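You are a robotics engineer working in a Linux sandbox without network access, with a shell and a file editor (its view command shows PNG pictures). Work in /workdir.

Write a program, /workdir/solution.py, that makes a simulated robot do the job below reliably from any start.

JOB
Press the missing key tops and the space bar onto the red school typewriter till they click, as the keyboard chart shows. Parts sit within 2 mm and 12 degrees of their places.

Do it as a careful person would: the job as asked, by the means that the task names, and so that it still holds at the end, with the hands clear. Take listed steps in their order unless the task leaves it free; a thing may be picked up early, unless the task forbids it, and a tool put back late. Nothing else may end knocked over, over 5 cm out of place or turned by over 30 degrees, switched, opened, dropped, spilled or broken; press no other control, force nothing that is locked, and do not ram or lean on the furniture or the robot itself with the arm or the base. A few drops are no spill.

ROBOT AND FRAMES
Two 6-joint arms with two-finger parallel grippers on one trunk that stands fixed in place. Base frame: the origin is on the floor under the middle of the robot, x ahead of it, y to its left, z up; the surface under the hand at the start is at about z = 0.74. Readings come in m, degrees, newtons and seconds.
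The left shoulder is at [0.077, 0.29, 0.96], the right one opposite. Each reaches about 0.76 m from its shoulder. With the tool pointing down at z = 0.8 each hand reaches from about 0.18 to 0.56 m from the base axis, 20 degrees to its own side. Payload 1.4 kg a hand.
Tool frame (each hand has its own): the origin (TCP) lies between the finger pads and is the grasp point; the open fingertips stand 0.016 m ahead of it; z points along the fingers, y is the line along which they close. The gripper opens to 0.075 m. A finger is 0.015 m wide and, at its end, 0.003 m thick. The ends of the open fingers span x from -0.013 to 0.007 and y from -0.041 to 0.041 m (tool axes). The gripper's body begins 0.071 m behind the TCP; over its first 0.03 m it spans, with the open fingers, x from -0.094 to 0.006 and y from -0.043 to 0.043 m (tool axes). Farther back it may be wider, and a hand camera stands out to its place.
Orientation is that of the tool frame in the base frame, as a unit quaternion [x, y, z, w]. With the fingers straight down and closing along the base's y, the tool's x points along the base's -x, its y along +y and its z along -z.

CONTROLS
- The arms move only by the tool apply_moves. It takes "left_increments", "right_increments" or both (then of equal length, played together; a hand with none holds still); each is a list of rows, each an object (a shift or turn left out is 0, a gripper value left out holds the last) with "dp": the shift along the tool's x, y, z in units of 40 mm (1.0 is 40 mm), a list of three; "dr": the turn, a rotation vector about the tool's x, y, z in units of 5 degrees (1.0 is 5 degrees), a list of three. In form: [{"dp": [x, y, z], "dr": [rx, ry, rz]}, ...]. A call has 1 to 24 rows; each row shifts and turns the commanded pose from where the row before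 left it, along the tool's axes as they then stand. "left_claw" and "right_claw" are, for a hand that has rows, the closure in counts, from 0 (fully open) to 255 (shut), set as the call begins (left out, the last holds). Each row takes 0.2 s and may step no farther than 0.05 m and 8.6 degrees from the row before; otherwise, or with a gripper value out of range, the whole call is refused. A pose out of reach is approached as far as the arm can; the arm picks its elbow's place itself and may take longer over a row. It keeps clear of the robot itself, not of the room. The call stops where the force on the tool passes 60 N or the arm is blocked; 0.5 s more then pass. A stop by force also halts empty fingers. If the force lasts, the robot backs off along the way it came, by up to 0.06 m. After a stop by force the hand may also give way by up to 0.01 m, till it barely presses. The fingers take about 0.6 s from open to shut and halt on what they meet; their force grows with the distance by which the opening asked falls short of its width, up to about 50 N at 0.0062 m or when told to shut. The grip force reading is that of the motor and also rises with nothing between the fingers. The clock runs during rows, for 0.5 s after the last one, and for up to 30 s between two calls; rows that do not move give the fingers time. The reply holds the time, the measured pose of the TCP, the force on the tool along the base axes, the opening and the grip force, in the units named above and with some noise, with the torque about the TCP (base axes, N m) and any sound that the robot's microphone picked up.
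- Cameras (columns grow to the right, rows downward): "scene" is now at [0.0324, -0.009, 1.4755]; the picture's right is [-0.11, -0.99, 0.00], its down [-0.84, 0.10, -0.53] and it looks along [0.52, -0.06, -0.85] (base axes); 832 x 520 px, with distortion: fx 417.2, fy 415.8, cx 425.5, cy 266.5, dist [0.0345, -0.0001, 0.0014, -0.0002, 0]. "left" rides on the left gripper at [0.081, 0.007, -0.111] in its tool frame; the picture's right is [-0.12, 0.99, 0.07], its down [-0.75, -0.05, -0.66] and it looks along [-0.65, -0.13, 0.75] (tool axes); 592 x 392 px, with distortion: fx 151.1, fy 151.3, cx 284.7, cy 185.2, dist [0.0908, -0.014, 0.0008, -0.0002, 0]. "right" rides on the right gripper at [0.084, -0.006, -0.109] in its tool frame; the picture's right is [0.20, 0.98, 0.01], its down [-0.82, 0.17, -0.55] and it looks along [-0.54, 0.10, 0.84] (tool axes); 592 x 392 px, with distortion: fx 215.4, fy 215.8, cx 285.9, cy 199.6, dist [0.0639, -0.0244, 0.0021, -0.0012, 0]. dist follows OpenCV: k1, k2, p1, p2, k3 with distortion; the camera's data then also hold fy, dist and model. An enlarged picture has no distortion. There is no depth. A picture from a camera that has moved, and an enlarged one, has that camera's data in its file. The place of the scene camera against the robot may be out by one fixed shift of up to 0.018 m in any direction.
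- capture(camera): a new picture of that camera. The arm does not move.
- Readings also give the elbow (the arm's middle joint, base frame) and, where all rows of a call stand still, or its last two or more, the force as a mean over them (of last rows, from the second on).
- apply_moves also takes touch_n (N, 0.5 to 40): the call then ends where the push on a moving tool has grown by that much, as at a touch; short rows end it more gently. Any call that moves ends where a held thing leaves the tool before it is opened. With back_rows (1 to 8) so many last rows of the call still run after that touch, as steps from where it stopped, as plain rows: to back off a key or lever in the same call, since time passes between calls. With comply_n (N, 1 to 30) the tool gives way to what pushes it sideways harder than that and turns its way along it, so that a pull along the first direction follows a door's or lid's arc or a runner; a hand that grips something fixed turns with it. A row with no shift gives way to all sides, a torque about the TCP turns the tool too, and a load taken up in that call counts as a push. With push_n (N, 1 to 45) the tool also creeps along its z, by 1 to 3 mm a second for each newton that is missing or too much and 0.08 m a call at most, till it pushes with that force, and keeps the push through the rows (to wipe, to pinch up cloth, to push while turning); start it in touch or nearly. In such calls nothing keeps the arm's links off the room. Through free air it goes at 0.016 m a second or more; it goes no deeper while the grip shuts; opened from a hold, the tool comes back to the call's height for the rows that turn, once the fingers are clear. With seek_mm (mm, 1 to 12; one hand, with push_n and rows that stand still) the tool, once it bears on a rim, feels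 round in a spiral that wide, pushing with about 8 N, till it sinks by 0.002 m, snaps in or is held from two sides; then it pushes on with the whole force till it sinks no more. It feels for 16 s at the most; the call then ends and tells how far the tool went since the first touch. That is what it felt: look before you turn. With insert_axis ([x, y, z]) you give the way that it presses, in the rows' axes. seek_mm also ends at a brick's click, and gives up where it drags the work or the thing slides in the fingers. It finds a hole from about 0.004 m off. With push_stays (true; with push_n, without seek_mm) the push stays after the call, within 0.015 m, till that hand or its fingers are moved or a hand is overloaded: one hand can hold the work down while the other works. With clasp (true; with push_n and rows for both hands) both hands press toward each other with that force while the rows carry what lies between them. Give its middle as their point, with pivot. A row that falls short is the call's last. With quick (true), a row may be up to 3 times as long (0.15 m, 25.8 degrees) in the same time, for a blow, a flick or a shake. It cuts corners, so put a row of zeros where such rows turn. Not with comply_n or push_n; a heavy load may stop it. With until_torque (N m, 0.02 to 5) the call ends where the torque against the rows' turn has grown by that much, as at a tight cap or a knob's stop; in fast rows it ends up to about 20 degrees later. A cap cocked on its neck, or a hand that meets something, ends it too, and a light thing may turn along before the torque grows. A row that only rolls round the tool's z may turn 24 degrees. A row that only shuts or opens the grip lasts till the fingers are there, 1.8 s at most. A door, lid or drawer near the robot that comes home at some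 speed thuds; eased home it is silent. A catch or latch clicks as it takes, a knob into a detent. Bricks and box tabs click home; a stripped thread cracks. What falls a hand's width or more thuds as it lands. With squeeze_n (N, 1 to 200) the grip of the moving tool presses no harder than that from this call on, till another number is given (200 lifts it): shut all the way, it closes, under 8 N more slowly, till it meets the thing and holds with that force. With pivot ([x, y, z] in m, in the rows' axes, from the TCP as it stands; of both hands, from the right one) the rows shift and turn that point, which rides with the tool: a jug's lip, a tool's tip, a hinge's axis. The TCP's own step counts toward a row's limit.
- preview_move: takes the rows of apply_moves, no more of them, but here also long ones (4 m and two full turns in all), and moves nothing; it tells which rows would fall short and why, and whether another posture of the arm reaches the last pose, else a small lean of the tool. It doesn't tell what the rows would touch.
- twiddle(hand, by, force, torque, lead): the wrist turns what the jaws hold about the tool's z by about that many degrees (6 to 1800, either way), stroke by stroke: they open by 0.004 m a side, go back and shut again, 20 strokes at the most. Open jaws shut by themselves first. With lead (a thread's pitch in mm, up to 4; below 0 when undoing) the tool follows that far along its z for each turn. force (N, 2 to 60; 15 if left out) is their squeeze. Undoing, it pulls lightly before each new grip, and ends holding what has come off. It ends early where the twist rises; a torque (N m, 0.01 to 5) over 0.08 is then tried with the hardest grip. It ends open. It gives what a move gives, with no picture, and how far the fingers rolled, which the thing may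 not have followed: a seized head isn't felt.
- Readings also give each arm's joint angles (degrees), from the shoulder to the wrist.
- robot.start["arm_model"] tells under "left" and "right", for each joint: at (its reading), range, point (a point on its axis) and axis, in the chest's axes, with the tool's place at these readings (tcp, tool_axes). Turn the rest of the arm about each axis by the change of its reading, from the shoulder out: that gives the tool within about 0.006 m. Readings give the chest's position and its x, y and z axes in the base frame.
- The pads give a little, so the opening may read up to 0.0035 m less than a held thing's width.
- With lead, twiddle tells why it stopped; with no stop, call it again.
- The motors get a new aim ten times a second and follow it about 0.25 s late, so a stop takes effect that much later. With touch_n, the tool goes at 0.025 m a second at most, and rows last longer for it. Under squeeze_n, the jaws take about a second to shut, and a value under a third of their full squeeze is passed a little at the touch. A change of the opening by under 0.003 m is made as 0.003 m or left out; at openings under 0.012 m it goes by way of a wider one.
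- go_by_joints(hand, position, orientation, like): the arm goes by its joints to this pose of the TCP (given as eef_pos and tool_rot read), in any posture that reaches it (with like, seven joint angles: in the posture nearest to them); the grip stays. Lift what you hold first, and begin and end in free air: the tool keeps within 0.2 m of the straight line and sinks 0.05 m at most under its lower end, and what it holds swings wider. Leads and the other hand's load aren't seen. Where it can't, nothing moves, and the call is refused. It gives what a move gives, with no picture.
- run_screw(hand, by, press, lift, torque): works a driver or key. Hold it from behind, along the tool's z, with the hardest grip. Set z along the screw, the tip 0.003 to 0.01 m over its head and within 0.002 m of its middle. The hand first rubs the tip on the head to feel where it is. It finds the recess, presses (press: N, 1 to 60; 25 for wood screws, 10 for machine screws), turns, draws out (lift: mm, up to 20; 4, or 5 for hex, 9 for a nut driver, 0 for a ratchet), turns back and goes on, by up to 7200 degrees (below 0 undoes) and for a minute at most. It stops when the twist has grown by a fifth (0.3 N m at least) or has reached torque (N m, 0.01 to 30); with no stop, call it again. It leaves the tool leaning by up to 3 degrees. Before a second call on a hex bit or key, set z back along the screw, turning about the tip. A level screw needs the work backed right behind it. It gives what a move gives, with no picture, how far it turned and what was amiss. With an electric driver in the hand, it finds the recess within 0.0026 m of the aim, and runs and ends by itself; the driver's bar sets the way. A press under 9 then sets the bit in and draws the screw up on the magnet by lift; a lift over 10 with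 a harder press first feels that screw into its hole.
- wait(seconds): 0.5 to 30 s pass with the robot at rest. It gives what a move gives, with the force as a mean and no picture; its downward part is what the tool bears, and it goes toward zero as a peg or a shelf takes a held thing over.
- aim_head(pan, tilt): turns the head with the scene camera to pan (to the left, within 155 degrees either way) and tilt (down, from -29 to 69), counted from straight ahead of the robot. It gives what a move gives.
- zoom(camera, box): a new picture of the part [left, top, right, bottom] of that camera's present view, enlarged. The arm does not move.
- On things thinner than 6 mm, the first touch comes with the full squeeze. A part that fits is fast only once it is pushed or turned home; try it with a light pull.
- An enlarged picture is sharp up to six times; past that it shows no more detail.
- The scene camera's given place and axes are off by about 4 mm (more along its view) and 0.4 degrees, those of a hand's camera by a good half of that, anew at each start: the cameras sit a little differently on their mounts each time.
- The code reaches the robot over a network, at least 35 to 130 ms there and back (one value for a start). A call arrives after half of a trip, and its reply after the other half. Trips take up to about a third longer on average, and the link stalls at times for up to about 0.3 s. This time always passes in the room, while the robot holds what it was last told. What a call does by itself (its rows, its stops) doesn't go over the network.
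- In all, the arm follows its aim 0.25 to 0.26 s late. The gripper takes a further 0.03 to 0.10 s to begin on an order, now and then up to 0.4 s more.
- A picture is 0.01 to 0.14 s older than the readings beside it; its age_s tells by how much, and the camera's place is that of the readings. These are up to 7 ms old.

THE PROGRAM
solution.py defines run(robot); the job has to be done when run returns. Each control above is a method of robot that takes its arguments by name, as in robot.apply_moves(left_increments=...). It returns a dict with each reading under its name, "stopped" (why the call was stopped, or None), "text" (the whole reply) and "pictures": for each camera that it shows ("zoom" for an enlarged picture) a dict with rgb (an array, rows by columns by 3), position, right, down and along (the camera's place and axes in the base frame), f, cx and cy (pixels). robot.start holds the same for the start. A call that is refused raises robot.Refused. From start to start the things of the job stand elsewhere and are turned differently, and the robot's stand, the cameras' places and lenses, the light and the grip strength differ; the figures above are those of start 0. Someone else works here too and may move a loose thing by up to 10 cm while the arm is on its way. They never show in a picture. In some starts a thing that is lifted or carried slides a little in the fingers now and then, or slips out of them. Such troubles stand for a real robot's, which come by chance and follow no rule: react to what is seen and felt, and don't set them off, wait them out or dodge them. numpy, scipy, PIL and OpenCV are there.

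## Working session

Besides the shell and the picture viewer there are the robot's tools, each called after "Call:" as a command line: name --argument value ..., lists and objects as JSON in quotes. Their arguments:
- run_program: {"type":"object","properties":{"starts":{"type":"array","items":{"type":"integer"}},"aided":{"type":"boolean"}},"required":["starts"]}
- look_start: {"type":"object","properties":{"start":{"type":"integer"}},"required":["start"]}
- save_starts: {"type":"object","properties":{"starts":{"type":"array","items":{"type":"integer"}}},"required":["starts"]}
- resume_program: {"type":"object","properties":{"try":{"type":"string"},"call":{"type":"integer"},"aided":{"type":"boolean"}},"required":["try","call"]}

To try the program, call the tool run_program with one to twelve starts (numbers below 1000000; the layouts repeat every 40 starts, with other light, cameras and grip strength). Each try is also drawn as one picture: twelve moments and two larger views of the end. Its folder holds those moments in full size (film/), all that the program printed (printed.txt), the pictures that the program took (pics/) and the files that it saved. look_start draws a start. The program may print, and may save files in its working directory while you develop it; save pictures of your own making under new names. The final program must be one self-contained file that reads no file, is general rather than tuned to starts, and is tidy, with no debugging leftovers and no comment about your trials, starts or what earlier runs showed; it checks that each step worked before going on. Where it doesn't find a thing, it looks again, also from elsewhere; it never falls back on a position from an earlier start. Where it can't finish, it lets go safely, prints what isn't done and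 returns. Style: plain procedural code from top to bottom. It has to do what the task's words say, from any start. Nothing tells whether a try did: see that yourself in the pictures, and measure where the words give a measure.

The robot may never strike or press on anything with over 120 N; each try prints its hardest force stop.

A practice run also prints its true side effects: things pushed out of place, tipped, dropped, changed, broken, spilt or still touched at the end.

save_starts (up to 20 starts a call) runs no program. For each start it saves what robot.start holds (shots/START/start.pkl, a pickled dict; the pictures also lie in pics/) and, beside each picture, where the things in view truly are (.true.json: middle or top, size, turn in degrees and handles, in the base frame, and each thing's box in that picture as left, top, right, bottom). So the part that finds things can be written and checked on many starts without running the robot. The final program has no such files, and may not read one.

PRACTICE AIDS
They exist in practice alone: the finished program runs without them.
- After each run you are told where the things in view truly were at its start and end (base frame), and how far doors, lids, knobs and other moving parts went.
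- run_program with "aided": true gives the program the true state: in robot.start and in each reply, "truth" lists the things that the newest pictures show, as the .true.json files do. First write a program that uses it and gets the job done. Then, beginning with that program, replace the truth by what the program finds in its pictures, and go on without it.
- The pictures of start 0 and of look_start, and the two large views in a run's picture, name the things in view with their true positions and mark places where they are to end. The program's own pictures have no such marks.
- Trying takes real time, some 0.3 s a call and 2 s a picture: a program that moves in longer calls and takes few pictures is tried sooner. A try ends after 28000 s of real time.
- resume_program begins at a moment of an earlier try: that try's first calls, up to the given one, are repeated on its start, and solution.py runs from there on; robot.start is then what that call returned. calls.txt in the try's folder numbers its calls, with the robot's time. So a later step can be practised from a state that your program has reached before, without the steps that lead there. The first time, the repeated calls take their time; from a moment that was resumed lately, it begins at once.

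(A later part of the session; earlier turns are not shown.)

```bash
cd /workdir && cat dev/build.py && wc -l dev/p*.py && cat dev/p0.py && cat dev/p9.py
```

```text
import sys,glob,re
s=''.join(open(f).read() for f in sorted(glob.glob('/workdir/dev/p[0-9].py')))
s=s.replace('@GLYPHS\n',open('/workdir/dev/glyphs.txt').read()).rstrip('\n')+'\n'
open('/workdir/dev/core.py','w').write(s)
if 'clean' in sys.argv: s=re.sub(r'\n{4,}','\n\n\n',''.join(l for l in s.splitlines(True) if not l.rstrip().endswith('#D')))
open('/workdir/solution.py','w').write(s)
compile(s,'solution.py','exec')
  173 dev/p0.py
  213 dev/p1.py
  154 dev/p2.py
  224 dev/p3.py
  113 dev/p4.py
  251 dev/p5.py
  264 dev/p6.py
  175 dev/p7.py
  139 dev/p9.py
 1706 total
"""Fit the missing key tops and the space bar to the school typewriter.

The hand cameras locate the keyboard and the racks by their lettering, and every approach is
corrected from those pictures. Lengths are in millimetres, angles in degrees, poses are 4 x 4.
A thing's own frame has x to the right, y to its back and z up. A part's frame lies in its top face.
"""
from contextlib import suppress
from functools import lru_cache
from itertools import product
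from types import SimpleNamespace

import cv2
import numpy as np
from numpy.linalg import inv, norm
from scipy.ndimage import minimum_filter
from scipy.optimize import linear_sum_assignment
from scipy.spatial.transform import Rotation
import pickle, time  #D
np.set_printoptions(suppress=True, linewidth=200, precision=2)  #D

LIMIT = 99  #D
HANDS = {"left": 1, "right": -1}

# Outlines of the lettering, in tenths of a millimetre from the middle of a key.
@GLYPHS
GLYPHS["fingertips"] = "-12,0 12,0 21,13 35,100 -35,100 -21,13"
GLYPHS["socket"] = "-11,-30 11,-30 11,30 -11,30"
GLYPHS["knob"] = "-150,-150 150,-150 150,150 -150,150|-47,-20 -20,-47 20,-47 47,-20 47,20 20,47 -20,47 -47,20"
GLYPH_FIELDS = {"SHIFT": (7.0, 2.8), "fingertips": (8.0, 5.0)}

# Rows of the keyboard: legends, x of the first key, pitch, y, z.
FITTED_ROWS = [
    (list("234567890"), -77.7, 18.49, -48.75, 66.4),
    (list("QWERTYUIOP") + ["half"], -87.1, 18.39, -67.8, 57.45),
    ([";", "cent"], 83.1, 17.95, -86.35, 48.5),
    ([",", "/"], 55.5, 36.75, -105.25, 39.5),
]
PLAIN_ROWS = [
    (["-"], 88.7, 0.0, -48.75, 66.4),
    (["BACK", "TAB"], -98.5, 210.0, -48.75, 66.4),
    (["REL"], 117.0, 0.0, -77.0, 48.5),
    (["LOCK"], -99.5, 0.0, -86.35, 48.5),
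    (["."], 73.9, 0.0, -105.25, 39.5),
]
MISSING_ROWS = [
    (["space bar"], 8.0, 0.0, -124.6, 37.0),
    (["SHIFT"], 111.05, 0.0, -106.2, 39.5),
    (list("MNBVCXZ"), 36.95, -18.49, -105.05, 39.5),
    (["SHIFT"], -94.1, 0.0, -106.2, 39.5),
    (list("LKJHGFDSA"), 65.0, -18.13, -86.35, 48.5),
]
COLOURS = {"2QAZ0P;/- half cent": (205, 140, 138), "3WSX9OL.": (195, 170, 62), "4EDC8IK,": (105, 155, 98),
           "5RFV6TGB7YHNUJM": (110, 150, 185)}
IVORY, RED = (205, 200, 180), (150, 65, 60)
KEY_SIZE = (14.3, 13.0, 10.0)
PART_SIZES = {"SHIFT": (16.7, 13.0, 10.0), "space bar": (124.6, 15.0, 11.0)}
CUBE = np.array(list(product((-1, 1), repeat=3)))

# Boxes round the typewriter: left, right, front, back, top.
TYPEWRITER_BOXES = [
    (-125, 140, -150, -75, 50),
    (-130, 145, -75, -35, 70),
    (-130, 145, -35, 55, 110),
    (-165, 175, 55, 148, 150),
    (-182, -140, 15, 130, 150),
]
# Its housing more closely, for the fingers: middle of the top and size of each box.
HOUSING = [((8, -139, 27), (256, 14, 27)), ((8, 53, 85), (262, 176, 85))] + [
    ((x, y, top), (14, 50, top)) for x in (-114, 130) for y, top in ((-110, 40), (-60, 62))]
# For sliding it: its outline and how its weight bears on the table.
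FOOTPRINT = np.array([(x, y, 0) for x in np.linspace(-128, 142, 8) for y in np.linspace(-144, 140, 8)
                      if x in (-128, 142) or y in (-144, 140)])
CARRIAGE_CORNERS = np.array(list(product((-170, 0, 175), (55, 145), (0,))) + [(-128, -144, 0), (142, -144, 0)])
WEIGHT_CENTRE, FEET_RADIUS = (5.0, 10.0), 133.0
ROLLER, ROLLER_END = (8.0, 87.5, 104.0), 161.5
# Where to take it, by the front rim or by either knob of its roller, with which opening, and with which leans of the hand.
# At the left knob the hand has to pass under the return lever.
HANDLES = [((8.0, -139.5, 23.0), 25, (20, 30, 10, 40, -20, -30, -10, -40)),
           ((161.0, 87.5, 102.0), 48, (40, 50, 30, 60, 20)), ((-145.0, 87.5, 102.0), 48, (-65, -70))]

# The racks: pegs, label, and the board's half width, front, top, bottom and back without and with the bar.
PEGS = [(47.63 * column, 41.69 * row, 0.0) for row in (1, 0, -1) for column in (-1, 0, 1)]
BAR_PEGS, PEG_TOP = (0.0, 83.5, 1.0), -5.5
LABEL = list(zip("KEYTOPS", (-20.67, -13.92, -7.54, 0.84, 7.52, 14.58, 21.0)))
LABEL_Y, LABEL_Z, LABEL_SIZE = -69.5, -15.35, 0.885
BOARD_SIDE, BOARD_FRONT, BOARD_TOP, BOARD_BOTTOM = 78.95, -76.95, -15.7, -23.7
BOARD_BACKS = (70.9, 100.3)

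# The room of the chart, seen from midway between the racks: left, right, front, back.
CHART_ROOM = (130, 900, 220, 900)

# The corner of the fingertips that faces the camera, in the tool frame.
FINGERTIP = (6.5, 0.0, 16.0)
# Points on the outer sides of the fingers, opened for a loose key.
FINGER_POINTS = np.array([(x, side * y, z) for z, back, y in ((15, -8, 11), (8, -12, 12), (0, -16, 13), (-8, -20, 14), (-16, -25, 15))
                          for x in np.linspace(back, 6, 4) for side in (-1, 1)])
# Points on the gripper's body, wrist and camera that have to stay off the typewriter.
HAND_POINTS = np.array(list(product((6, -45, -90), (-65, -30, 0, 30, 65), (-68,)))
                       + list(product((-10, -80), (-35, 35), (-130, -190)))
                       + list(product((65, 100), (-20, 20), (-95, -125))), float)

# How far from their expected places marks are sought, pass by pass.
NEAR, FAR, WIDE = (8, 2.5), (25, 8, 2.5), (70, 25, 8, 2.5)


class Setback(Exception):
    """A step did not work out."""


# ---------------------------------------------------------------- geometry

def shift(x=0.0, y=0.0, z=0.0):
    pose = np.eye(4)
    pose[:3, 3] = x, y, z
    return pose


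def turn(x=0.0, y=0.0, z=0.0):
    pose = np.eye(4)
    pose[:3, :3] = cv2.Rodrigues(np.radians([x, y, z]))[0]
    return pose


def scaled(factor):
    return np.diag([factor, factor, factor, 1.0])


def rigid(pose):
    return pose @ scaled(1 / norm(pose[:3, 0]))


def turn_of(pose):
    return Rotation.from_matrix(pose[:3, :3]).as_rotvec(degrees=True)


def yaw_of(pose):
    return np.degrees(np.arctan2(-pose[0, 1], pose[1, 1]))


def bearing_of(vectors):
    return np.degrees(np.arctan2(vectors[..., 1], vectors[..., 0]))


def attitude(heading, lean):
    """The tool with its fingers down, leaning so that they point toward the heading. Also takes arrays."""
    angles = np.stack(np.broadcast_arrays(heading, 180 - np.asarray(lean)), axis=-1)
    poses = np.tile(np.eye(4), (angles.size // 2, 1, 1))
    poses[:, :3, :3] = Rotation.from_euler("ZY", angles.reshape(-1, 2), degrees=True).as_matrix()
    return poses.reshape(*angles.shape[:-1], 4, 4)


def apply(matrix, points):
    return np.asarray(points, float) @ matrix[:3, :3].T + matrix[:3, 3]


def project(matrix, points):
    rays = apply(matrix, points)
    return rays[..., :2] / np.maximum(rays[..., 2:], 1e-3)


def unit(vectors):
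    return vectors / norm(vectors, axis=-1, keepdims=True)


def dot(first, second):
    return (first * second).sum(axis=-1)


def carried(poses, points):
    """Where points of the hand are, for any array of tool poses."""
    return points @ np.swapaxes(poses[..., :3, :3], -1, -2) + poses[..., None, :3, 3]


# ---------------------------------------------------------------- the job

def begin(robot):
    """A part is on a thing, at a place in its frame; or in a hand; or on nothing, near a place in the base frame."""
    parts = [SimpleNamespace(name=name, rank=rank, size=PART_SIZES.get(name, KEY_SIZE), tint=chroma(colour_of(name)),
                             seat=seat, on=None, place=None, hand=None, askew=False, clicked=False, pressed=False,
                             tries=0, searches=0, failed=[], trouble="it was not found")
             for rank, (name, seat) in enumerate(places_in(MISSING_ROWS))]
    job = SimpleNamespace(robot=robot, now=robot.start, parts=parts, keyboard=None, racks=[], size=0.97,
                          mounts={}, ratios={}, working=None, sounds=[])
    job.log = open("log.txt", "w"); job.dump = open("dump.pkl", "wb"); job.shots = 0  #D
    for hand in HANDS:
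        picture = robot.start["pictures"][hand]
        eye = shift(*1000 * np.array(picture["position"]))
        axes = np.transpose([picture["right"], picture["down"], picture["along"]])
        eye[:3, :3] = Rotation.from_matrix(axes).as_matrix()
        job.mounts[hand] = inv(tool_pose(job, hand)) @ eye
    return job


def attempt(job, step, *arguments):
    """Run a step. If it doesn't work out, raise the hands off the work and return what went wrong."""
    try:
        step(job, *arguments)
        return None
    except (Setback, job.robot.Refused) as setback:
        note(job, "SETBACK", setback)  #D
        for hand in HANDS:
            if tool_pose(job, hand)[2, 3] < 870:
                with suppress(Setback):
                    move(job, hand, shift(z=35) @ tool_pose(job, hand), 5)
        return str(setback)


DROPS = {2: 0.3, 5: 0.4, 6: 0.15, 11: 0.9, 14: 0.7, 16: 0.3, 18: 0.6} if 0 else {}  #D
def drop(job, hold, part, grip, share):  #D
    way = plan_way(job, hold.hand, tool_pose(job, hold.hand), above(job, hold.hand, *hold.target, grip, 30), 12)  #D
    way = [pose for a, b in zip(way, way[1:]) if not np.allclose(a, b) for pose in line(a, b, 45)]  #D
    follow(job, hold.hand, way[:max(1, int(share * len(way)))])  #D
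    part.on, part.place = None, tool_pose(job, hold.hand)  #D
    play(job, hold.hand, [{}] * 4, 30)  #D
    raise Setback("practice drop")  #D
def advance(job, part, plan=None):
    """Carry a part as planned, or else on toward its seat, or press it home if it is there."""
    if part.on in [None, *HANDS]:
        recover(job, part)
        return
    if part.name == "space bar" and plan_slide(job):
        slide_rack(job, *plan_slide(job))
        return
    source = part.on, part.place
    hold = plan or (plan_press(job, part) if at_seat(job, part) else plan_carry(job, part))
    note(job, "PRESS" if at_seat(job, part) else "PART", part.name, hold.hand, hold.room, yaw_of(hold.grip) - 90, np.degrees(np.arcsin(-hold.grip[2, 0])), hold.target[1][:2, 3], time.process_time())  #D
    if hold.room < 3 and part.on is not job.keyboard and job.parts[0].pressed and norm(part.on.slid) > 15:
        slide_rack(job, part.on, -part.on.slid)
    if hold.room < 3:
        raise Setback("it is out of reach")
    make_room(job, hold.hand)
    part.hand = hold.hand
    part.failed.append((hold.hand, hold.grip))
    if hold.hand not in job.keyboard.seen:
        overlook(job, hold.hand, job.keyboard)
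    elif at_seat(job, part):
        press_home(job, hold.hand, part, hold.grip)
    elif hold.target[0] is job.keyboard and any(other is not part for other in parts_near(job, hold.target[1], 5)):
        raise Setback("its stem is taken")
    else:
        grip = pick(job, hold.hand, part, hold.grip)
        if not job.keyboard.slid.any() and abs(job.keyboard.level[1, 3]) < 300 and DROPS.get(part.rank) and hold.target[0] is job.keyboard: drop(job, hold, part, grip, DROPS.pop(part.rank))  #D
        for target in [hold.target] * 2 + [source] * 2:
            if part.on == hold.hand and not part.askew:
                part.trouble = attempt(job, set_down, hold.hand, part, grip, *target) or part.trouble
        if part.on is not hold.target[0]:
            return
    part.failed.pop()


def errand(job, part):
    """A carry that a key needs before its turn, or None.

    It leaves its peg if that is wanted as a handle. It changes racks, by way of a stem, if no stem to change hands on
    will be left at its turn.
    """
    if part.name not in GLYPHS or part.on is None or at_seat(job, part):
        return None
    slide = plan_slide(job)
    pegs = bare_pegs(job, [rack for rack in job.racks if not slide or rack is not slide[0]])
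    handle = slide and part.on is slide[0] and np.allclose(part.place[:3, 3], max(PEGS, key=lambda peg: lead_of(peg, *slide)))
    if part.on is job.keyboard:
        plan = carry_via(job, part, (part.on, part.place), pegs)
    elif any(not at_seat(job, other) for other in parts_on(job, job.keyboard)):
        return None
    elif handle or plan_carry(job, part).room < 10 and any(direct_carry(job, part, peg).room > 14 for peg in pegs):
        stems = lone_stems(job, [other for other in job.parts[-9:] if other is not part])
        plan = carry_via(job, part, (part.on, part.place), stems)
    else:
        return None
    return plan if plan.room > 9 else None


def fit_parts(job):
    """Fill each row from the right: between two fitted keys the fingers would have no room to let go."""
    while job.parts[0].on not in list(HANDS):
        if sum(part.pressed for part in job.parts) >= LIMIT: break  #D
        waiting = [part for part in job.parts if part.place is not None and not part.pressed
                   and part.tries < (14 if part.on is None else 18)]
        strays = [part for part in waiting if part.on in [None, *HANDS]]
        waiting = [part for part in waiting if part.on not in [None, *HANDS]]
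        strays = sorted((part for part in strays if part.name in GLYPHS), key=lambda part: part.on is None)
        if strays:
            part, plan = strays[0], None
        elif waiting and not any(part.on in list(HANDS) for part in job.parts):
            errands = ((part, errand(job, part)) for part in waiting[1:] if waiting[0].on is not job.keyboard)
            part, plan = next((entry for entry in errands if entry[1]), (waiting[0], None))
        else:
            return
        part.tries += 1
        part.trouble = attempt(job, advance, part, plan) or part.trouble


def run(robot):
    cv2.setNumThreads(1)
    job = begin(robot)
    for _ in range(3):
        trouble = attempt(job, survey) or attempt(job, calibrate_both)
        if not trouble:
            break
    if not trouble:
        slide_typewriter(job)
        fit_parts(job)
        for rack, _ in product(job.racks, range(3)):
            if norm(rack.slid) > 35:
                attempt(job, slide_rack, rack, -0.87 * rack.slid)
    for hand in HANDS:
        attempt(job, park, hand)
    for part in job.parts:
        if not part.pressed:
            if LIMIT < 19: print(trouble); break  #D
            print(f"Not fitted: {part.name} ({trouble or part.trouble})")
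```

```bash
cd /workdir && python3 dev/build.py && cat dev/p2.py dev/p3.py
```

```text
# ---------------------------------------------------------------- moving the arms

def tool_pose(job, hand):
    pose = shift(*1000 * np.array(job.now[hand + "_eef_pos"]))
    pose[:3, :3] = Rotation.from_quat(job.now[hand + "_tool_rot"]).as_matrix()
    return pose


def opening(job, hand):
    return 1000 * job.now[hand + "_width"]


def shoulder_of(hand):
    return np.array([60.0, 300.0 * HANDS[hand], 960.0])


def off_body(poses):
    """How far the hand stays from the robot's crossbar, column and shoulders."""
    x, y, z = np.moveaxis(carried(poses, np.vstack([HAND_POINTS, (6, -25, 16), (6, 25, 16)])), -1, 0)
    return np.min([np.max([x - 164, abs(y) - 437, z - 860], axis=0), np.maximum(x + 15, abs(y) - 75),
                   np.hypot(x - 52, abs(y) - 300) - 55], axis=(0, -1))


def reach_margin(hand, poses):
    """Roughly how many millimetres tool poses lie inside what the arm can do."""
    across, fingers = poses[..., :3, 0], poses[..., :3, 2]
    wrist = poses[..., :3, 3] - 166 * fingers - 45 * across - shoulder_of(hand)
    outward = unit(wrist * [1, 1, 0])
    normal = np.cross([0, 0, 1], outward)
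    link = unit(fingers - normal * dot(fingers, normal)[..., None])
    radius, height = dot(wrist - 74 * link, outward) - 20, (wrist - 74 * link)[..., 2]
    upper, lower, span = 264.0, 252.3, np.hypot(radius, height)
    bend = np.arccos(np.clip((span ** 2 - upper ** 2 - lower ** 2) / (2 * upper * lower), -1, 1))
    shoulder = np.arctan2(radius, height) - np.arctan2(lower * np.sin(bend), upper + lower * np.cos(bend))
    pitch = np.degrees(np.arctan2(dot(link, outward), link[..., 2]) % (2 * np.pi) - shoulder - bend) - 13.8
    level = np.cross(normal, link)
    roll = np.degrees(np.arctan2(dot(np.cross(level, across), fingers), dot(level, across)))
    return np.min([upper + lower - span, span - 170, 2 * (88 - abs(pitch)), 2 * (118 - abs(roll)),
                   2 * off_body(poses)], axis=0)


def clearance(job, hand, poses, points=HAND_POINTS):
    """How far points of the hand stay from the typewriter."""
    if job.keyboard is None:
        return np.full(poses.shape[:-2], np.inf)
    x, y, z = np.moveaxis(carried(inv(frame_of(job, job.keyboard, hand)) @ poses, points), -1, 0)
    return np.min([np.max([left - x, x - right, front - y, y - back, z - top], axis=0).min(axis=-1)
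                   for left, right, front, back, top in TYPEWRITER_BOXES], axis=0)


def play(job, hand, rows, width=None, **options):
    if width is not None:
        options[hand + "_claw"] = int(np.clip(round(255 * (1 - width / 75)), 0, 255))
    for first in range(0, len(rows), 24):
        job.now = job.robot.apply_moves(**{hand + "_increments": rows[first:first + 24]}, **options)
        job.sounds.append(str(job.now.get("heard") or ""))
        extra = {k: v for k, v in job.now.items() if not k.startswith(("left_", "right_", "chest", "head", "stopped in", "stops so")) and k not in ("text", "pictures", "truth", "clock") and v is not None and "joints allow" not in k}  #D
        extra and note(job, "  !", str(extra).replace("the commanded pose is now the measured one", "").replace("the force on the tool changed by as much as was asked; the commanded pose now lies on the row's line, as far along as the tool got", "touch").replace("approached as far as the arm can", "")[:300])  #D
        for part in job.parts:
            if part.on == hand and (opening(job, hand) < 7 or "left the tool" in job.now["text"]):
                part.on, part.place = None, tool_pose(job, hand)
                raise Setback("it slipped from the fingers")
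        if job.now["stopped"] or "out of reach" in job.now["text"]:
            break


def follow(job, hand, poses, width=None, **options):
    rows = []
    for before, after in zip([tool_pose(job, hand)] + poses, poses):
        step = inv(before) @ after
        rows.append({"dp": (step[:3, 3] / 40).tolist(), "dr": (turn_of(step) / 5).tolist()})
    play(job, hand, rows, width, **options)


def line(start, goal, stride):
    way, twist = goal[:3, 3] - start[:3, 3], turn_of(inv(start) @ goal)
    count = int(max(norm(way) / stride, norm(twist) / 8)) + 1
    return [shift(*way * i / count) @ start @ turn(*twist * i / count) for i in range(1, count + 1)]


def move(job, hand, goal, stride=10, width=None, **options):
    follow(job, hand, line(tool_pose(job, hand), goal, stride), width, **options)


def plan_way(job, hand, start, goal, margin):
    """Poses along the straight way, raised, drawn in and leaned wherever the typewriter or the arm's reach ask for it."""
    ends = np.array([[*pose[:3, 3], yaw_of(pose), np.degrees(np.arctan2(-pose[2, 0], -pose[2, 2]))]
                     for pose in (start, goal)])
    way = ends[1] - ends[0]
    shares = np.pad(np.linspace(0, 1, int(max(norm(way[:3]) / 30, norm(way[3:]) / 6)) + 2), 7, mode="edge")
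    straight = ends[0] + np.outer(shares, way)
    rise, pull, lean = np.mgrid[0:200:20, 0:140:20, -10:25:5]
    inward = unit((shoulder_of(hand) - straight[:, :3]) * [1, 1, 0])
    span = 65 if job.parts[0].on == hand else 12
    tips = np.array([(span * np.cos(angle) * side, 0, 22 + span * np.sin(angle) * side)
                     for side, angle in product((-1, -0.5, 0, 0.5, 1), -np.radians(ends[:, 4]))])
    lowest = min(start[2, 3], goal[2, 3], 810)
    layers, totals = [], [np.where((rise == 0) & (pull == 0) & (lean == 0), 0, np.inf)]
    for (*place, heading, leaning), back, share in zip(straight, inward, shares):
        poses = attitude(heading, leaning + lean)
        poses[..., :3, 3] = place + pull[..., None] * back + rise[..., None] * [0, 0, 1]
        from_ends = np.minimum(*(norm(poses[..., :2, 3] - end[:2], axis=-1) + abs(heading - end[3]) for end in ends))
        room = clearance(job, hand, poses, np.vstack([HAND_POINTS, tips]))
        lacks = [3 * (margin - reach_margin(hand, poses)), np.minimum(20 + from_ends / 3, 40) - room,
                 lowest + np.minimum(from_ends / 3, 15) - poses[..., 2, 3]]
        cost = (np.maximum(lacks, 0) ** 2).sum(axis=0) + (rise + pull + 4 * abs(lean)) / 4
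        layers.append(poses)
        totals.append(cost + minimum_filter(totals[-1], 3))
    slants = [turn_of(inv(attitude(*end[3:])) @ pose) for end, pose in zip(ends, (start, goal))]
    way, chosen = [goal], totals[0]
    for poses, total, share in zip(layers[::-1], totals[::-1], shares[::-1]):
        best = np.unravel_index((total + minimum_filter(chosen, 3)).argmin(), total.shape)
        chosen = np.full(total.shape, np.inf)
        chosen[best] = 0
        way.append(poses[best] @ turn(*(1 - share) * slants[0] + share * slants[1]))
    return [start] + way[::-1]


def travel(job, hand, goal, width=None):
    """Go through the air, turning the hand by way of straight ahead. Where the arm falls short, keep farther in."""
    for margin in (12, 20, 28, 36):
        way = plan_way(job, hand, tool_pose(job, hand), goal, margin)
        follow(job, hand, [pose for before, after in zip(way, way[1:]) if not np.allclose(before, after)
                           for pose in line(before, after, 45)], width)
        if job.now["stopped"]:
            break
        if norm(tool_pose(job, hand)[:3, 3] - goal[:3, 3]) < 40:
            return
        if "robot's body" in job.now["text"]:
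            move(job, hand, shift(30, 0, 20) @ tool_pose(job, hand))
    raise Setback("the hand did not get there")


def bench_of(job):
    """A level frame midway between the racks, with x toward the right one."""
    right, left = sorted((rack.level[:3, 3] - rack.slid for rack in job.racks), key=lambda middle: middle[1])
    return shift(*(left + right) / 2) @ turn(z=bearing_of(right - left))


def park(job, hand):
    """A wall may stand beside the bench, so the hand goes outward only once it is known how the bench runs."""
    bearing = yaw_of(bench_of(job)) + 90 + 28 * HANDS[hand] if len(job.racks) == 2 else 0
    goal = shift(*shoulder_of(hand)) @ turn(z=bearing) @ shift(245, 0, 30) @ attitude(0, 12)
    if norm(goal[:3, 3] - tool_pose(job, hand)[:3, 3]) > 40:
        travel(job, hand, goal)


def make_room(job, hand):
    job.working = hand
    for other in HANDS:
        if other != hand:
            park(job, other)


# ---------------------------------------------------------------- finding the things

def note(job, *words):  #D
    job.log.write("%6.1f %s\n" % (job.now["clock"], " ".join(str(np.round(w, 2)) if isinstance(w, (float, np.ndarray)) else str(w) for w in words))); job.log.flush()  #D
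def snap(job, hand, point, sharpness):
    """An enlarged picture of a point, with so many pixels to the millimetre there."""
    lens = job.robot.start["pictures"][hand]
    eye = tool_pose(job, hand) @ job.mounts[hand]
    x, y, depth = apply(inv(eye), point)
    depth = max(depth, 40)
    whole = np.array(lens["rgb"].shape[1::-1])
    half = whole / 2 / np.clip(sharpness * depth / lens["f"], 1.1, 6)
    middle = np.clip(np.array([x, y]) / depth * lens["f"] + [lens["cx"], lens["cy"]], half, whole - half)
    box = np.round([*(middle - half), *(middle + half)]).astype(int).tolist()
    reply = job.robot.zoom(camera=hand, box=box)
    job.sounds.append(str(reply.get("heard") or ""))
    job.shots += 1; job.truth = reply.get("truth"); pickle.dump(dict(n=job.shots, hand=hand, eye=eye, tool=tool_pose(job, hand), size=job.size, truth=job.truth), job.dump); job.dump.flush()  #D
    reply.get("heard") and note(job, "  ! heard", reply["heard"])  #D
    return make_view(reply["pictures"]["zoom"], eye)


def frame_of(job, thing, hand):
    """The pose of a thing, scaled to its size. Each arm reads its own pose a little off, so each has its own."""
    return thing.seen.get(hand, thing.level) @ scaled(job.size)


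def remember(thing, hand, pose):
    pose = rigid(pose)
    if hand in thing.seen and norm(pose[:3, 3] - thing.seen[hand][:3, 3]) > 25:
        thing.seen.clear()
    thing.seen[hand] = pose
    thing.level = shift(*apply(pose, thing.middle)) @ turn(z=yaw_of(pose)) @ shift(*-thing.middle)


def parts_on(job, thing):
    return [part for part in job.parts if part.on is thing]


def locate_thing(job, view, thing, pose, centre, searches):
    parts = parts_on(job, thing)
    marks = thing.marks + [(part.name, part.place) for part in parts if part.name in GLYPHS]
    hidden = thing.unread or any(part.name == "space bar" for part in parts)
    for radii in searches:
        found = locate(view, pose, marks, centre, radii, thing.back, hidden)
        if found is not None:
            return found
    return None


def look(job, hand, thing, centre=None, radii=FAR, zoom=1.0):
    """Measure a thing's pose anew, most exactly at the point centre of it. Returns the view, or None."""
    centre = thing.middle if centre is None else centre
    pose = frame_of(job, thing, hand)
    view = snap(job, hand, apply(pose, 0.6 * centre + 0.4 * thing.middle), zoom * thing.sharpness)
    pose = locate_thing(job, view, thing, pose, centre, (NEAR, FAR) if radii is NEAR else (FAR, WIDE))
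    pickle.dump(dict(n=job.shots, prior=frame_of(job, thing, hand), pose=pose, centre=centre, back=thing.back, parts=[(p.name, p.place) for p in parts_on(job, thing)]), job.dump)  #D
    job.info = ("#%d" % job.shots, locate.info, None if pose is None else (apply(inv(frame_of(job, thing, hand)) @ pose, centre) - centre).round(1).tolist())  #D
    if pose is None:
        note(job, "  LOST", *job.info)  #D
        return None
    remember(thing, hand, pose)
    return view


def new_thing(**traits):
    return SimpleNamespace(seen={}, level=None, slid=np.zeros(3), failed=[], **traits)


def new_keyboard():
    return new_thing(spot=spot_keyboard, marks=places_in(FITTED_ROWS), middle=np.array([5.0, -65.0, 57.0]),
                     back=None, unread=False, sharpness=3.0)


def new_rack():
    return new_thing(spot=spot_rack, marks=label_marks(), middle=np.array([0.0, -10.0, -8.0]),
                     back=BOARD_BACKS[0], unread=True, sharpness=2.1)


def recognise(job, hand, view, aim, thing):
    """Search a view round the point aim for a thing, and confirm it by a closer look."""
    pose = thing.spot(view, aim, job.size)
    note(job, "spot #%d" % job.shots, thing.spot.__name__, spot.score)  #D
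    if pose is not None:
        view = snap(job, hand, apply(pose, thing.middle), 0.75 * thing.sharpness)
        pose = locate_thing(job, view, thing, pose, thing.middle, (FAR, WIDE))
    if pose is not None:
        remember(thing, hand, pose)
        note(job, "found #%d" % job.shots, locate.info, thing.level[:3, 3], yaw_of(thing.level))  #D
    return pose is not None


def overlook(job, hand, thing):
    """Look at a thing from well above, where the fingers hide nothing of it; if need be from several places."""
    middle = apply(frame_of(job, thing, hand), thing.middle)
    bearing = bearing_of(middle - shoulder_of(hand))
    swing, lean, farther = np.mgrid[-45:46:15, 0:60:5, 0:121:20].reshape(3, -1)
    poses = shift(*middle) @ attitude(bearing + swing, lean) @ [shift(20 - 1.2 * way, 0, -200 - way) for way in farther]
    facing = np.cos(np.radians(bearing + swing - yaw_of(thing.level) - 90))
    steepness = bearing_of((inv(thing.level) @ poses @ job.mounts[hand])[:, 1:3, 3] - thing.middle[1:])
    reach = reach_margin(hand, poses)
    room = np.minimum(reach, 30) + 5 * np.minimum(reach, 10) + np.minimum(clearance(job, hand, poses), 60)
    _, down, depth = carried(inv(poses @ job.mounts[hand]), middle[None])[:, 0].T
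    lens = job.robot.start["pictures"][hand]
    in_picture = np.minimum(lens["cy"] + lens["f"] * down / depth, 40)
    merit = room + 5 * facing - abs(lean - 20) / 5 - farther / 6 + 6 * np.minimum(steepness, 65) + 2 * in_picture
    make_room(job, hand)
    for _ in range(3):
        pose = poses[merit.argmax()]
        travel(job, hand, pose)
        views = (look(job, hand, thing, thing.middle + (aside, 0, 0), zoom=0.75) for aside in (0, 70, -70))
        view = next(filter(None, views), None)
        if view is None and recognise(job, hand, snap(job, hand, middle, 1.2), middle, thing):
            view = look(job, hand, thing, zoom=0.75)
        if view:
            note(job, " overlook", hand, *job.info)  #D
            return view
        merit += np.minimum(norm((poses - pose)[:, :3, 3], axis=1), 90)
    raise Setback("lost from sight")


def read_rack(job, hand, rack, sights):
    """Read which part sits on which peg, and which way round. Glare may hide a letter in one of the sights."""
    keys = [part for part in job.parts if part.name in GLYPHS and (part.on is None or part.on is rack)]
    keys.sort(key=lambda part: HANDS[hand] * part.seat[0, 3])
    scores = np.max([[[[match_glyph(view, pose @ shift(*peg) @ turn(z=yaw), part.name, 4)[0] - yaw / 3000 - i / 1e4
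                        for yaw in (0, 180)] for peg in PEGS] for i, part in enumerate(keys)]
                     for view, pose in sights], axis=0)
    for part in keys:
        part.on = None
    for i, k in zip(*linear_sum_assignment(-np.maximum(scores.max(axis=2), 0.7))):
        if scores[i, k].max() > 0.78:
            keys[i].on, keys[i].place = rack, shift(*PEGS[k]) @ turn(z=180 * scores[i, k].argmax())
        scores[i, k].max() < 0.88 and note(job, "  peg", k, keys[i].name, scores[i, k])  #D
    rack.unread = False


def find_bar(job, hand, rack, view):
    """The rack that holds the space bar has the longer board."""
    edges = outline_clues(view, frame_of(job, rack, hand), board_corners(BOARD_BACKS[1]), view.warmth, 0.1, 1.5, 4)
    note(job, "  bar", sum(78 < clue[0][1] for clue in edges))  #D
    if sum(clue[0][1] > 78 for clue in edges) >= 4:
        rack.back = BOARD_BACKS[1]
        job.parts[0].on, job.parts[0].place = rack, shift(*BAR_PEGS)


def survey(job):
    """Look over the table from above, from more and more places, till the keyboard and both racks are found."""
    outlooks = [(320, 260, 985, -10, 2), (420, 150, 985, -25, 12), (300, 400, 985, 25, 5),
                (600, 130, 1020, -18, 40), (520, 80, 985, -25, 20), (10, 570, 985, 10, 0)]
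    for (x, y, z, heading, lean), hand in product(outlooks, HANDS):
        side = HANDS[hand]
        if job.keyboard and len(job.racks) == 2:
            return
        if job.keyboard and (x > 450 or norm(job.keyboard.level[:2, 3] - (x, side * y)) > 750):
            continue
        make_room(job, hand)
        travel(job, hand, shift(x, side * y, z) @ attitude(side * heading, lean), width=0)
        for ahead, aside in ((10, 40), (170, 50), (170, -200), (310, -170), (20, -190), (-80, 30), (0, 190), (-90, -90)):
            aim = apply(shift(x, side * y, 770) @ turn(z=side * heading), (ahead, side * aside, 0))
            wants_rack = len(job.racks) < 2 and all(norm(rack.level[:3, 3] - aim) > 320 for rack in job.racks)
            wants_keyboard = job.keyboard is None and (abs(aim[1]) < 200 or x != outlooks[0][0])
            if not (wants_rack or wants_keyboard):
                continue
            view = snap(job, hand, aim, 1.7)
            keyboard, rack = new_keyboard(), new_rack()
            if wants_keyboard and recognise(job, hand, view, aim, keyboard):
                job.keyboard = keyboard
            if wants_rack and recognise(job, hand, view, aim, rack):
                if all(norm(rack.level[:3, 3] - other.level[:3, 3]) > 140 for other in job.racks):
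                    job.racks.append(rack)
            if job.keyboard and len(job.racks) == 2:
                return
    raise Setback("the typewriter and its two racks were not all found")


def calibrate(job, hand):
    """Learn where the fingertips are as the camera sees things: sight them, then touch a rack's board with them."""
    rack = max(job.racks, key=lambda rack: HANDS[hand] * rack.level[1, 3])
    stances = [(np.array([x, y, BOARD_TOP]), grip_pose(quarter, lean, 0, 0), abs(quarter) * 0.7)
               for y, x, quarter, lean in product((15, -25), (-23.8, 23.8), (0, 30, -30), (15, 25, 8, 35))]
    lane, tips, _ = max(stances, key=lambda stance: ease(job, hand, rack, shift(*stance[0]), stance[1], 75) - stance[2])
    sights = [(overlook(job, hand, rack), frame_of(job, rack, hand))]
    find_bar(job, hand, rack, sights[0][0])
    face = shift(*FINGERTIP) @ turn(y=90) @ turn(z=-90)
    matches = []
    for height in (75, 40, 12):
        read_rack(job, hand, rack, sights)
        sights.append((approach(job, hand, rack, shift(*lane), tips, height, width=0), frame_of(job, rack, hand)))
        pose = tool_pose(job, hand) @ face
        matches.append(match_glyph(snap(job, hand, pose[:3, 3], 8), pose, "fingertips", 12))
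        note(job, "sight #%d" % job.shots, *matches[-1])  #D
    score, offset = max(matches, key=lambda match: match[0])
    if score < 0.8:
        raise Setback("the fingertips were not seen")
    ray, offset = unit(FINGERTIP - job.mounts[hand][:3, 3]), face[:3, :3] @ offset
    job.mounts[hand] = shift(*ray * (ray @ offset) - offset) @ job.mounts[hand]
    ray, lowest = apply(inv(job.mounts[hand]), FINGERTIP), np.inf
    for _ in range(6):
        push(job, hand, rack, 6)
        look_closely(job, hand, rack, shift(*lane))
        camera = inv(frame_of(job, rack, hand)) @ tool_pose(job, hand) @ job.mounts[hand]
        sunk, lowest = lowest - apply(camera, ray)[2], apply(camera, ray)[2]
        note(job, "touch", lowest - BOARD_TOP, job.now[hand + "_force"], *job.info)  #D
        if sunk < 0.7:
            break
    ratio = (camera[2, 3] - BOARD_TOP) / (camera[2, 3] - lowest)
    note(job, "ratio", "%.4f" % ratio, "gives %.4f" % (job.size / ratio))  #D
    job.mounts[hand] = job.mounts[hand] @ shift(*ray * (1 - ratio))
    move(job, hand, shift(z=60) @ tool_pose(job, hand), 20)
    return ratio


def calibrate_both(job):
    """What both cameras misjudge alike is the size of the things."""
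    for hand in HANDS:
        if hand not in job.ratios:
            job.ratios[hand] = calibrate(job, hand)
    ratio = np.mean(list(job.ratios.values()))
    job.size /= ratio
    for hand, mount in job.mounts.items():
        job.mounts[hand] = mount @ shift(*apply(inv(mount), FINGERTIP) * (1 - 1 / ratio))
    note(job, "size %.4f" % job.size)  #D
```

```bash
cd /workdir && cat dev/p4.py dev/p5.py
```

```text
# ---------------------------------------------------------------- choosing hands and grips

def grip_pose(quarter, lean, depth=5.3, ahead=None):
    """The tool in the frame of a part that it holds by the top, across its width or, at quarter +-90, its depth."""
    ahead = np.interp(lean, (0, 25), (-5, -2)) if ahead is None else ahead
    return turn(z=90 + quarter) @ shift(ahead, 0, -depth) @ attitude(0, lean) @ shift(*-np.array(FINGERTIP))


def blindness(part, quarter):
    """The cost of a hand that points along the keyboard from its end, and so hides most of it from the camera."""
    return max(part.seat[0, 3] * np.sin(np.radians(quarter)) - 40, 0) / 4


def grips_for(part, from_stem=False, to_seat=False):
    """(cost, grip). From the front the hand has to lean, for its fingers to clear the row of keys behind.

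    From the side a finger has to go between the rows. That is better only for A, which is fitted between two keys.
    """
    hemmed = part.name == "A" and to_seat
    cost = 8 if hemmed or part.name == "space bar" else 18 + 14 * from_stem
    grips = [(cost + abs(lean - 10) / 3 + blindness(part, quarter), grip_pose(quarter, lean))
             for quarter in (90, -90) for lean in range(0, 36, 5)]
    if part.name == "space bar":
        return grips + [(cost + 18, shift(-32 * grip[1, 1]) @ grip) for cost, grip in grips]
    depth = 4.2 if hemmed else 4.5 if part.name == "SHIFT" else 5.3
    return grips + [(20 * hemmed + abs(lean - 28) * 0.8, grip_pose(0, lean, depth)) for lean in range(24, 41, 4)]


def presses_for(part):
    """(cost, pose of the shut fingers). The wrist is soft: at a lean far from 13, a press shoves the typewriter away."""
    stances = [(quarter, lean, 0.6) for quarter in (60, -60, 90, -90) for lean in range(5, 41, 4)]
    stances += [(0, lean, -1.1) for lean in range(24 if part.name in GLYPHS else 8, 41, 4)]
    return [((lean - 13) ** 2 / 12 + 12 * (quarter != 0) + abs(quarter) / 30 + blindness(part, quarter),
             grip_pose(quarter, lean, 0, ahead)) for quarter, lean, ahead in stances]


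def ease(job, hand, thing, place, grips, height=30):
    """How much room the arm has to work at a place, and so high above it, with a grip or an array of them."""
    poses = rigid(frame_of(job, thing, hand) @ place) @ grips
    gap = clearance(job, hand, poses)
    margins = [reach_margin(hand, poses), reach_margin(hand, shift(z=height) @ poses), 8 + 3 * gap]
    if thing is not job.keyboard:
        margins.append(22 + gap / 2)
    return np.minimum(np.min(margins, axis=0), 35)


def distrust(part, hand, grips):
    """The cost of being like the grips that have failed on a part."""
    return sum(18 * (norm((grips - grip)[:, :3, :3], axis=(1, 2)) < 0.4) for user, grip in part.failed if user == hand)


def best_hold(job, part, options, source, targets):
    """The hand and the grip, of (cost, grip) options, that best reach source and a target, each (thing, place)."""
    costs, grips = (np.array(column) for column in zip(*options))
    holds = []
    for hand, target in product(HANDS, targets):
        room = np.minimum(ease(job, hand, *source, grips), ease(job, hand, *target, grips))
        merit = room + 2 * np.minimum(room, 14) - costs + 3 * (hand == job.working) - distrust(part, hand, grips)
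        best = (merit - 1000 * (room < 3)).argmax()
        holds.append(SimpleNamespace(room=room[best], merit=merit[best], hand=hand, grip=grips[best], target=target))
    return max(holds, key=lambda hold: (hold.room >= 3, hold.merit))


def plan_press(job, part):
    return best_hold(job, part, presses_for(part), (job.keyboard, part.seat), [(job.keyboard, part.seat)])


def seats_of(job, part):
    return [(job.keyboard, part.seat @ turn(z=yaw)) for yaw in ((0, 180) if part.name == "space bar" else (0,))]


def at_seat(job, part):
    return part.on is job.keyboard and norm(part.place[:3, 3] - part.seat[:3, 3]) < 1


def parts_near(job, place, span):
    """The parts on the keyboard that sit on a stem, or within a span of it in its row."""
    return [part for part in parts_on(job, job.keyboard) if norm((part.place - place)[:2, 3] * (1, 3)) < span]


def direct_carry(job, part, source):
    return best_hold(job, part, grips_for(part, source[0] is job.keyboard, True), source, seats_of(job, part))


def lone_stems(job, parts):
    """The seats of these parts that are bare, with room for the fingers on both sides."""
    return [(job.keyboard, part.seat) for part in parts
            if part.name in list("ZXCVBNSDFGHJK") and not parts_near(job, part.seat, 25)]


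def bare_pegs(job, racks):
    return [(rack, shift(*peg)) for rack in racks for peg in PEGS
            if all(norm(part.place[:2, 3] - peg[:2]) > 25 for part in parts_on(job, rack))]


def carry_via(job, part, source, stops):
    """The best carry to a stop, (thing, place), from which the part can later go on to its seat."""
    plans = [SimpleNamespace(room=-np.inf, merit=-np.inf)]
    for stop in stops:
        first = best_hold(job, part, grips_for(part, source[0] is job.keyboard), source, [stop])
        second = direct_carry(job, part, stop)
        first.room, first.merit = min(first.room, second.room), min(first.merit, second.merit) - 8
        plans.append(first)
    return max(plans, key=lambda plan: plan.merit)


def plan_carry(job, part):
    """Straight to the part's seat if one hand can do that, else to a later key's stem, for the other hand to go on."""
    source = part.on, part.place
    plans = [direct_carry(job, part, source)]
    if part.name in GLYPHS and plans[0].room < (3 if part.on is job.keyboard else 12):
        plans.append(carry_via(job, part, source, lone_stems(job, job.parts[part.rank + 1:])))
    return max(plans, key=lambda plan: plan.merit)
# ---------------------------------------------------------------- picking and pressing

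def above(job, hand, thing, place, grip, height):
    return rigid(frame_of(job, thing, hand) @ place) @ shift(z=height) @ grip


def deviation(job, hand, thing, place, grip):
    """The pose, relative to a place, of a part held with this grip."""
    return inv(rigid(frame_of(job, thing, hand) @ place)) @ tool_pose(job, hand) @ inv(grip)


def lift(job, hand, thing, height, stride=7, **options):
    move(job, hand, shift(*height * unit(frame_of(job, thing, hand)[:3, 2])) @ tool_pose(job, hand), stride, **options)


def approach(job, hand, thing, place, grip, height, width=None):
    """Travel to a height above a place on a thing, and look at it from there."""
    if hand not in thing.seen:
        overlook(job, hand, thing)
    for _ in range(4):
        travel(job, hand, above(job, hand, thing, place, grip, height), width)
        view = look(job, hand, thing, place[:3, 3])
        view and note(job, " approach", height, *job.info)  #D
        if view is None:
            overlook(job, hand, thing)
        elif norm(deviation(job, hand, thing, place, grip)[:2, 3]) < 25:
            return view
    raise Setback("lost from sight")


def descend(job, hand, thing, place, grip, heights):
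    """Come down on a place by stages, correcting the way wherever the thing's marks are in view, till something bears."""
    for height in heights:
        look(job, hand, thing, zoom=0.75)
        move(job, hand, above(job, hand, thing, place, grip, height), 5)
        if job.now["stopped"] or job.now[hand + "_force"][2] > 10:
            note(job, " blocked at", height, job.now[hand + "_force"])  #D
            return


def look_closely(job, hand, thing, place):
    view = look(job, hand, thing, place[:3, 3], NEAR)
    if view is None:
        raise Setback("lost from sight")
    return view


def align(job, hand, thing, place, grip, height, tolerance, width=None):
    """Correct by looking till a part held with this grip would be straight above a place.

    Each correction comes in from the same side, so that the joints' friction and play stay the same.
    """
    for attempt in range(10):
        goal = above(job, hand, thing, place, grip, height)
        aside = unit(np.cross([0, 0, 1], goal[:3, 3] - shoulder_of(hand)))
        detour = shift(*2.5 * aside + [0, 0, 5]) @ goal
        follow(job, hand, line(tool_pose(job, hand), detour, 10) + [detour] + line(detour, goal, 3), width)
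        view = look_closely(job, hand, thing, place)
        off = shift(z=-height) @ deviation(job, hand, thing, place, grip)
        note(job, " align", height, off[:3, 3], turn_of(off), *job.info, "m1 a%d" % attempt)  #D
        if (abs(np.append(off[:3, 3], turn_of(off))) < np.array(tolerance) * (1 + attempt / 8)).all():
            return view
        if off[2, 3] > 2 and job.now[hand + "_force"][2] > 9:
            note(job, " blocked", job.now[hand + "_force"])  #D
            break
    raise Setback("the hand could not be brought to its place")


def width_in(job, part, grip):
    return job.size * abs(grip[:2, 1]) @ part.size[:2]


def rise_of(pose, eye, offset):
    """How far a letter stands above a pose, from the offset by which it shows there."""
    eye = apply(inv(pose), eye)
    return eye[2] * (1 - norm(eye[:2]) / norm((eye - offset)[:2]))


def inspect(job, hand, part, view):
    """How far a key stands above its place. Glare may hide its letter, so look from three sides before giving it up."""
    for aside in (0, 30, -60):
        if aside:
            move(job, hand, shift(z=12) @ tool_pose(job, hand) @ shift(y=aside))
            view = look(job, hand, part.on, part.place[:3, 3], NEAR, zoom=0.75)
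        pose = frame_of(job, part.on, hand) @ part.place
        view = view or snap(job, hand, pose[:3, 3], 3)
        score, offset = match_glyph(view, pose, part.name, 4)
        note(job, " inspect #%d" % job.shots, score, offset, rise_of(pose, view.eye, offset))  #D
        if score > 0.7:
            face = rectify(view.rgb, view.matrix @ pose @ shift(*offset) @ shift(z=-3), 10, 12, 0.5)
            part.tint = np.median(chroma(face), axis=(0, 1))
            return rise_of(pose, view.eye, offset)
    part.on, part.place = None, pose
    raise Setback("it is no longer in its place")


def pick(job, hand, part, grip):
    """Take a part, well centred so as not to jog the others. Returns the tool's pose in the part's frame."""
    thing, place, width = part.on, part.place, width_in(job, part, grip)
    between_rows = thing is job.keyboard and part.name in GLYPHS and abs(grip[1, 1]) > 0.5
    spare = 4 if between_rows else 7 if thing is job.keyboard else 11
    view = approach(job, hand, thing, place, grip, 35, width + spare)
    if part.name in GLYPHS:
        inspect(job, hand, part, view)
    if between_rows:
        align(job, hand, thing, place, shift(y=-1) @ grip, 16, (1, 0.7, 3, 3, 3, 3))
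        align(job, hand, thing, place, shift(y=-1.3) @ grip, 0.5, (0.8, 1.1, 1, 2, 2, 2))
    else:
        align(job, hand, thing, place, grip, 9, (spare / 4.4, spare / 4.4, 3, 3, 3, 3))
        align(job, hand, thing, place, grip, 0, (*0.8 - 0.45 * abs(grip[:2, 1]), 0.6, 2, 2, 2))
    play(job, hand, [{}] * 2, 0, squeeze_n=6)
    if opening(job, hand) > width + 0.7:
        play(job, hand, [{}] * 5, 0)
    if abs(opening(job, hand) - width) > 1.2 or look(job, hand, thing, place[:3, 3], NEAR) is None:
        note(job, " opening", opening(job, hand))  #D
        play(job, hand, [{}] * 4, width + spare)
        raise Setback("the fingers did not close on it")
    part.on, part.clicked, part.askew = hand, False, False
    held = inv(tool_pose(job, hand)) @ rigid(frame_of(job, thing, hand) @ place)
    note(job, " gripped", opening(job, hand), width, job.now[hand + "_grip_force"], held[:3, 3], turn_of(held @ grip), *job.info)  #D
    squared = turn(y=turn_of(held @ grip)[1]) @ inv(grip)
    squared[:3, 3] = held[:3, 3] * [1, 0, 1]
    lift(job, hand, thing, 35, 5, width=0, squeeze_n=12 if part.name in GLYPHS else 20)
    return inv(squared)


def check_hold(job, hand, part, grip):
    """The grip, corrected by how far the part has slid up or down in the fingers, and how clearly its letter shows."""
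    if part.name not in GLYPHS:
        return grip, 1
    pose = tool_pose(job, hand) @ inv(grip) @ scaled(job.size)
    view = snap(job, hand, pose[:3, 3], 8)
    pickle.dump(dict(n=job.shots, held=pose, name=part.name), job.dump)  #D
    score, offset = match_glyph(view, pose, part.name, 9)
    note(job, " held #%d" % job.shots, opening(job, hand), job.now[hand + "_grip_force"], score, offset)  #D
    if score > 0.56 and abs(offset @ grip[:3, 1]) < 1.5:
        grip = shift(z=-rise_of(pose, view.eye, offset)) @ grip
    return grip, score


def listen(job, part):
    """A snap tells that a part went home. After a pop, it and its neighbours have to be pressed again."""
    heard = " ".join(job.sounds)
    job.sounds.clear()
    if "pop" in heard:
        for other in parts_near(job, part.place, 70):
            other.clicked = other.pressed = False
    elif "snap" in heard and at_seat(job, part):
        part.clicked = True


def release(job, hand, part, thing, place):
    """Let a part go. Fingers that are hemmed in by other keys may take it along, so shut them above it to see."""
    part.on, part.place = thing, place
    play(job, hand, [{}] * 4, opening(job, hand) + 4.5)
    note(job, " released", job.now[hand + "_force"], opening(job, hand))  #D
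    lift(job, hand, thing, 22, 4)
    note(job, " lifted", opening(job, hand))  #D
    play(job, hand, [{}] * 4, 0)
    if opening(job, hand) > 9:
        part.on = hand
        raise Setback("it stayed in the fingers")
    opening(job, hand) > 1 and note(job, " shut to", opening(job, hand))  #D


def set_down(job, hand, part, grip, thing, place):
    """Lower a held part till its stem is in the socket, and let it go there.

    The camera cannot tell how the part has shifted along the line of sight, so that is where the hand feels for the stem.
    """
    tolerance = (0.7, 0.7, 1.2, 2, 2, 2) if part.name in GLYPHS else (0.7, 0.7, 1.2, 2, 0.7, 0.5)
    aim, deep = (2.2, 3.2) if part.name in GLYPHS else (0.6, 2.3)
    job.sounds.clear()
    approach(job, hand, thing, place, grip, 45)
    grip, _ = check_hold(job, hand, part, grip)
    align(job, hand, thing, place, grip, 16, (2.5, 2.5, 3, 3, 3, 3))
    sight, clearest = unit((grip @ job.mounts[hand])[:3, 3]), 0
    for slide in (0, 0, 1.5, -1.5, 3, -3):
        align(job, hand, thing, place, shift(*slide * sight) @ grip, 8.5, tolerance)
        grip, clarity = check_hold(job, hand, part, grip)
        clearest = max(clearest, clarity)
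        if clarity < 0.5 and clearest > 0.66:
            part.askew = True
            raise Setback("it has turned in the fingers")
        trial = shift(*slide * sight) @ grip
        for _ in range(2):
            move(job, hand, above(job, hand, thing, place, trial, aim), 2)
            look_closely(job, hand, thing, place)
            off = deviation(job, hand, thing, place, trial)
            note(job, " lower", slide, off[:3, 3], turn_of(off), job.now[hand + "_force"], *job.info)  #D
            if off[2, 3] < deep:
                release(job, hand, part, thing, place)
                listen(job, part)
                return
        lift(job, hand, thing, 9)
    raise Setback("its socket did not find the stem")


def push(job, hand, thing, force):
    down = -unit(frame_of(job, thing, hand)[:3, 2]) @ tool_pose(job, hand)[:3, :3]
    play(job, hand, [{}] * 8, push_n=force, insert_axis=down.tolist())


def touch_middle(job, hand, part, tips):
    """Set the fingertips on a part's middle, for a press beside it would jam the part. Returns how high they stop."""
    drift = np.zeros(2)
    for attempt in range(4):
        align(job, hand, job.keyboard, part.seat, shift(*-drift) @ tips, 6, (1.1, 1.1, 3, 4, 4, 4))
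        push(job, hand, job.keyboard, 8)
        seen = look(job, hand, job.keyboard, part.seat[:3, 3], NEAR)
        off = deviation(job, hand, job.keyboard, part.seat, tips)[:3, 3] * bool(seen)
        note(job, " touched", off, job.now[hand + "_force"], *job.info)  #D
        listen(job, part)
        if part.clicked or norm(off[:2]) < (1.5 if off[2] < 2.5 else 0.9) + attempt / 3:
            return off[2]
        drift += np.clip(0.6 * off[:2], -1, 1)
        lift(job, hand, job.keyboard, 14)
    raise Setback("the fingertips could not be set on its middle")


def press_home(job, hand, part, tips):
    """Press a part that sits on its stem with the shut fingertips, harder and harder, till it clicks."""
    keyboard, lettered = job.keyboard, part.name in GLYPHS
    view = approach(job, hand, keyboard, part.seat, tips, 22, width=0)
    if lettered:
        rise = inspect(job, hand, part, view)
        part.clicked = rise < (0.8 if part.clicked else 0.4)
    if not part.clicked:
        height = touch_middle(job, hand, part, tips)
        height = np.clip(height, 0, rise) if lettered else height
        for force in (20, 30, 40, 45):
            if part.clicked or abs(height) > 3.5:
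                break
            push(job, hand, keyboard, force)
            listen(job, part)
            note(job, " pushed", deviation(job, hand, keyboard, part.seat, tips)[:3, 3], job.now[hand + "_force"], force)  #D
        lift(job, hand, keyboard, 12 + force, 10)
        listen(job, part)
        if abs(height) > 3.5:
            part.on, part.place = (keyboard, part.seat @ shift(z=height)) if height > 0 else (None, tool_pose(job, hand))
            raise Setback("it does not sit on its stem")
        move(job, hand, above(job, hand, keyboard, part.seat, tips, 22))
        if lettered:
            rise = inspect(job, hand, part, look_closely(job, hand, keyboard, part.seat))
            part.clicked = rise < (0.8 if part.clicked else 0.4)
    note(job, " SEATED", part.name.split()[-1], part.clicked)  #D
    part.pressed = part.clicked
    if not part.pressed:
        raise Setback("it did not click")
```

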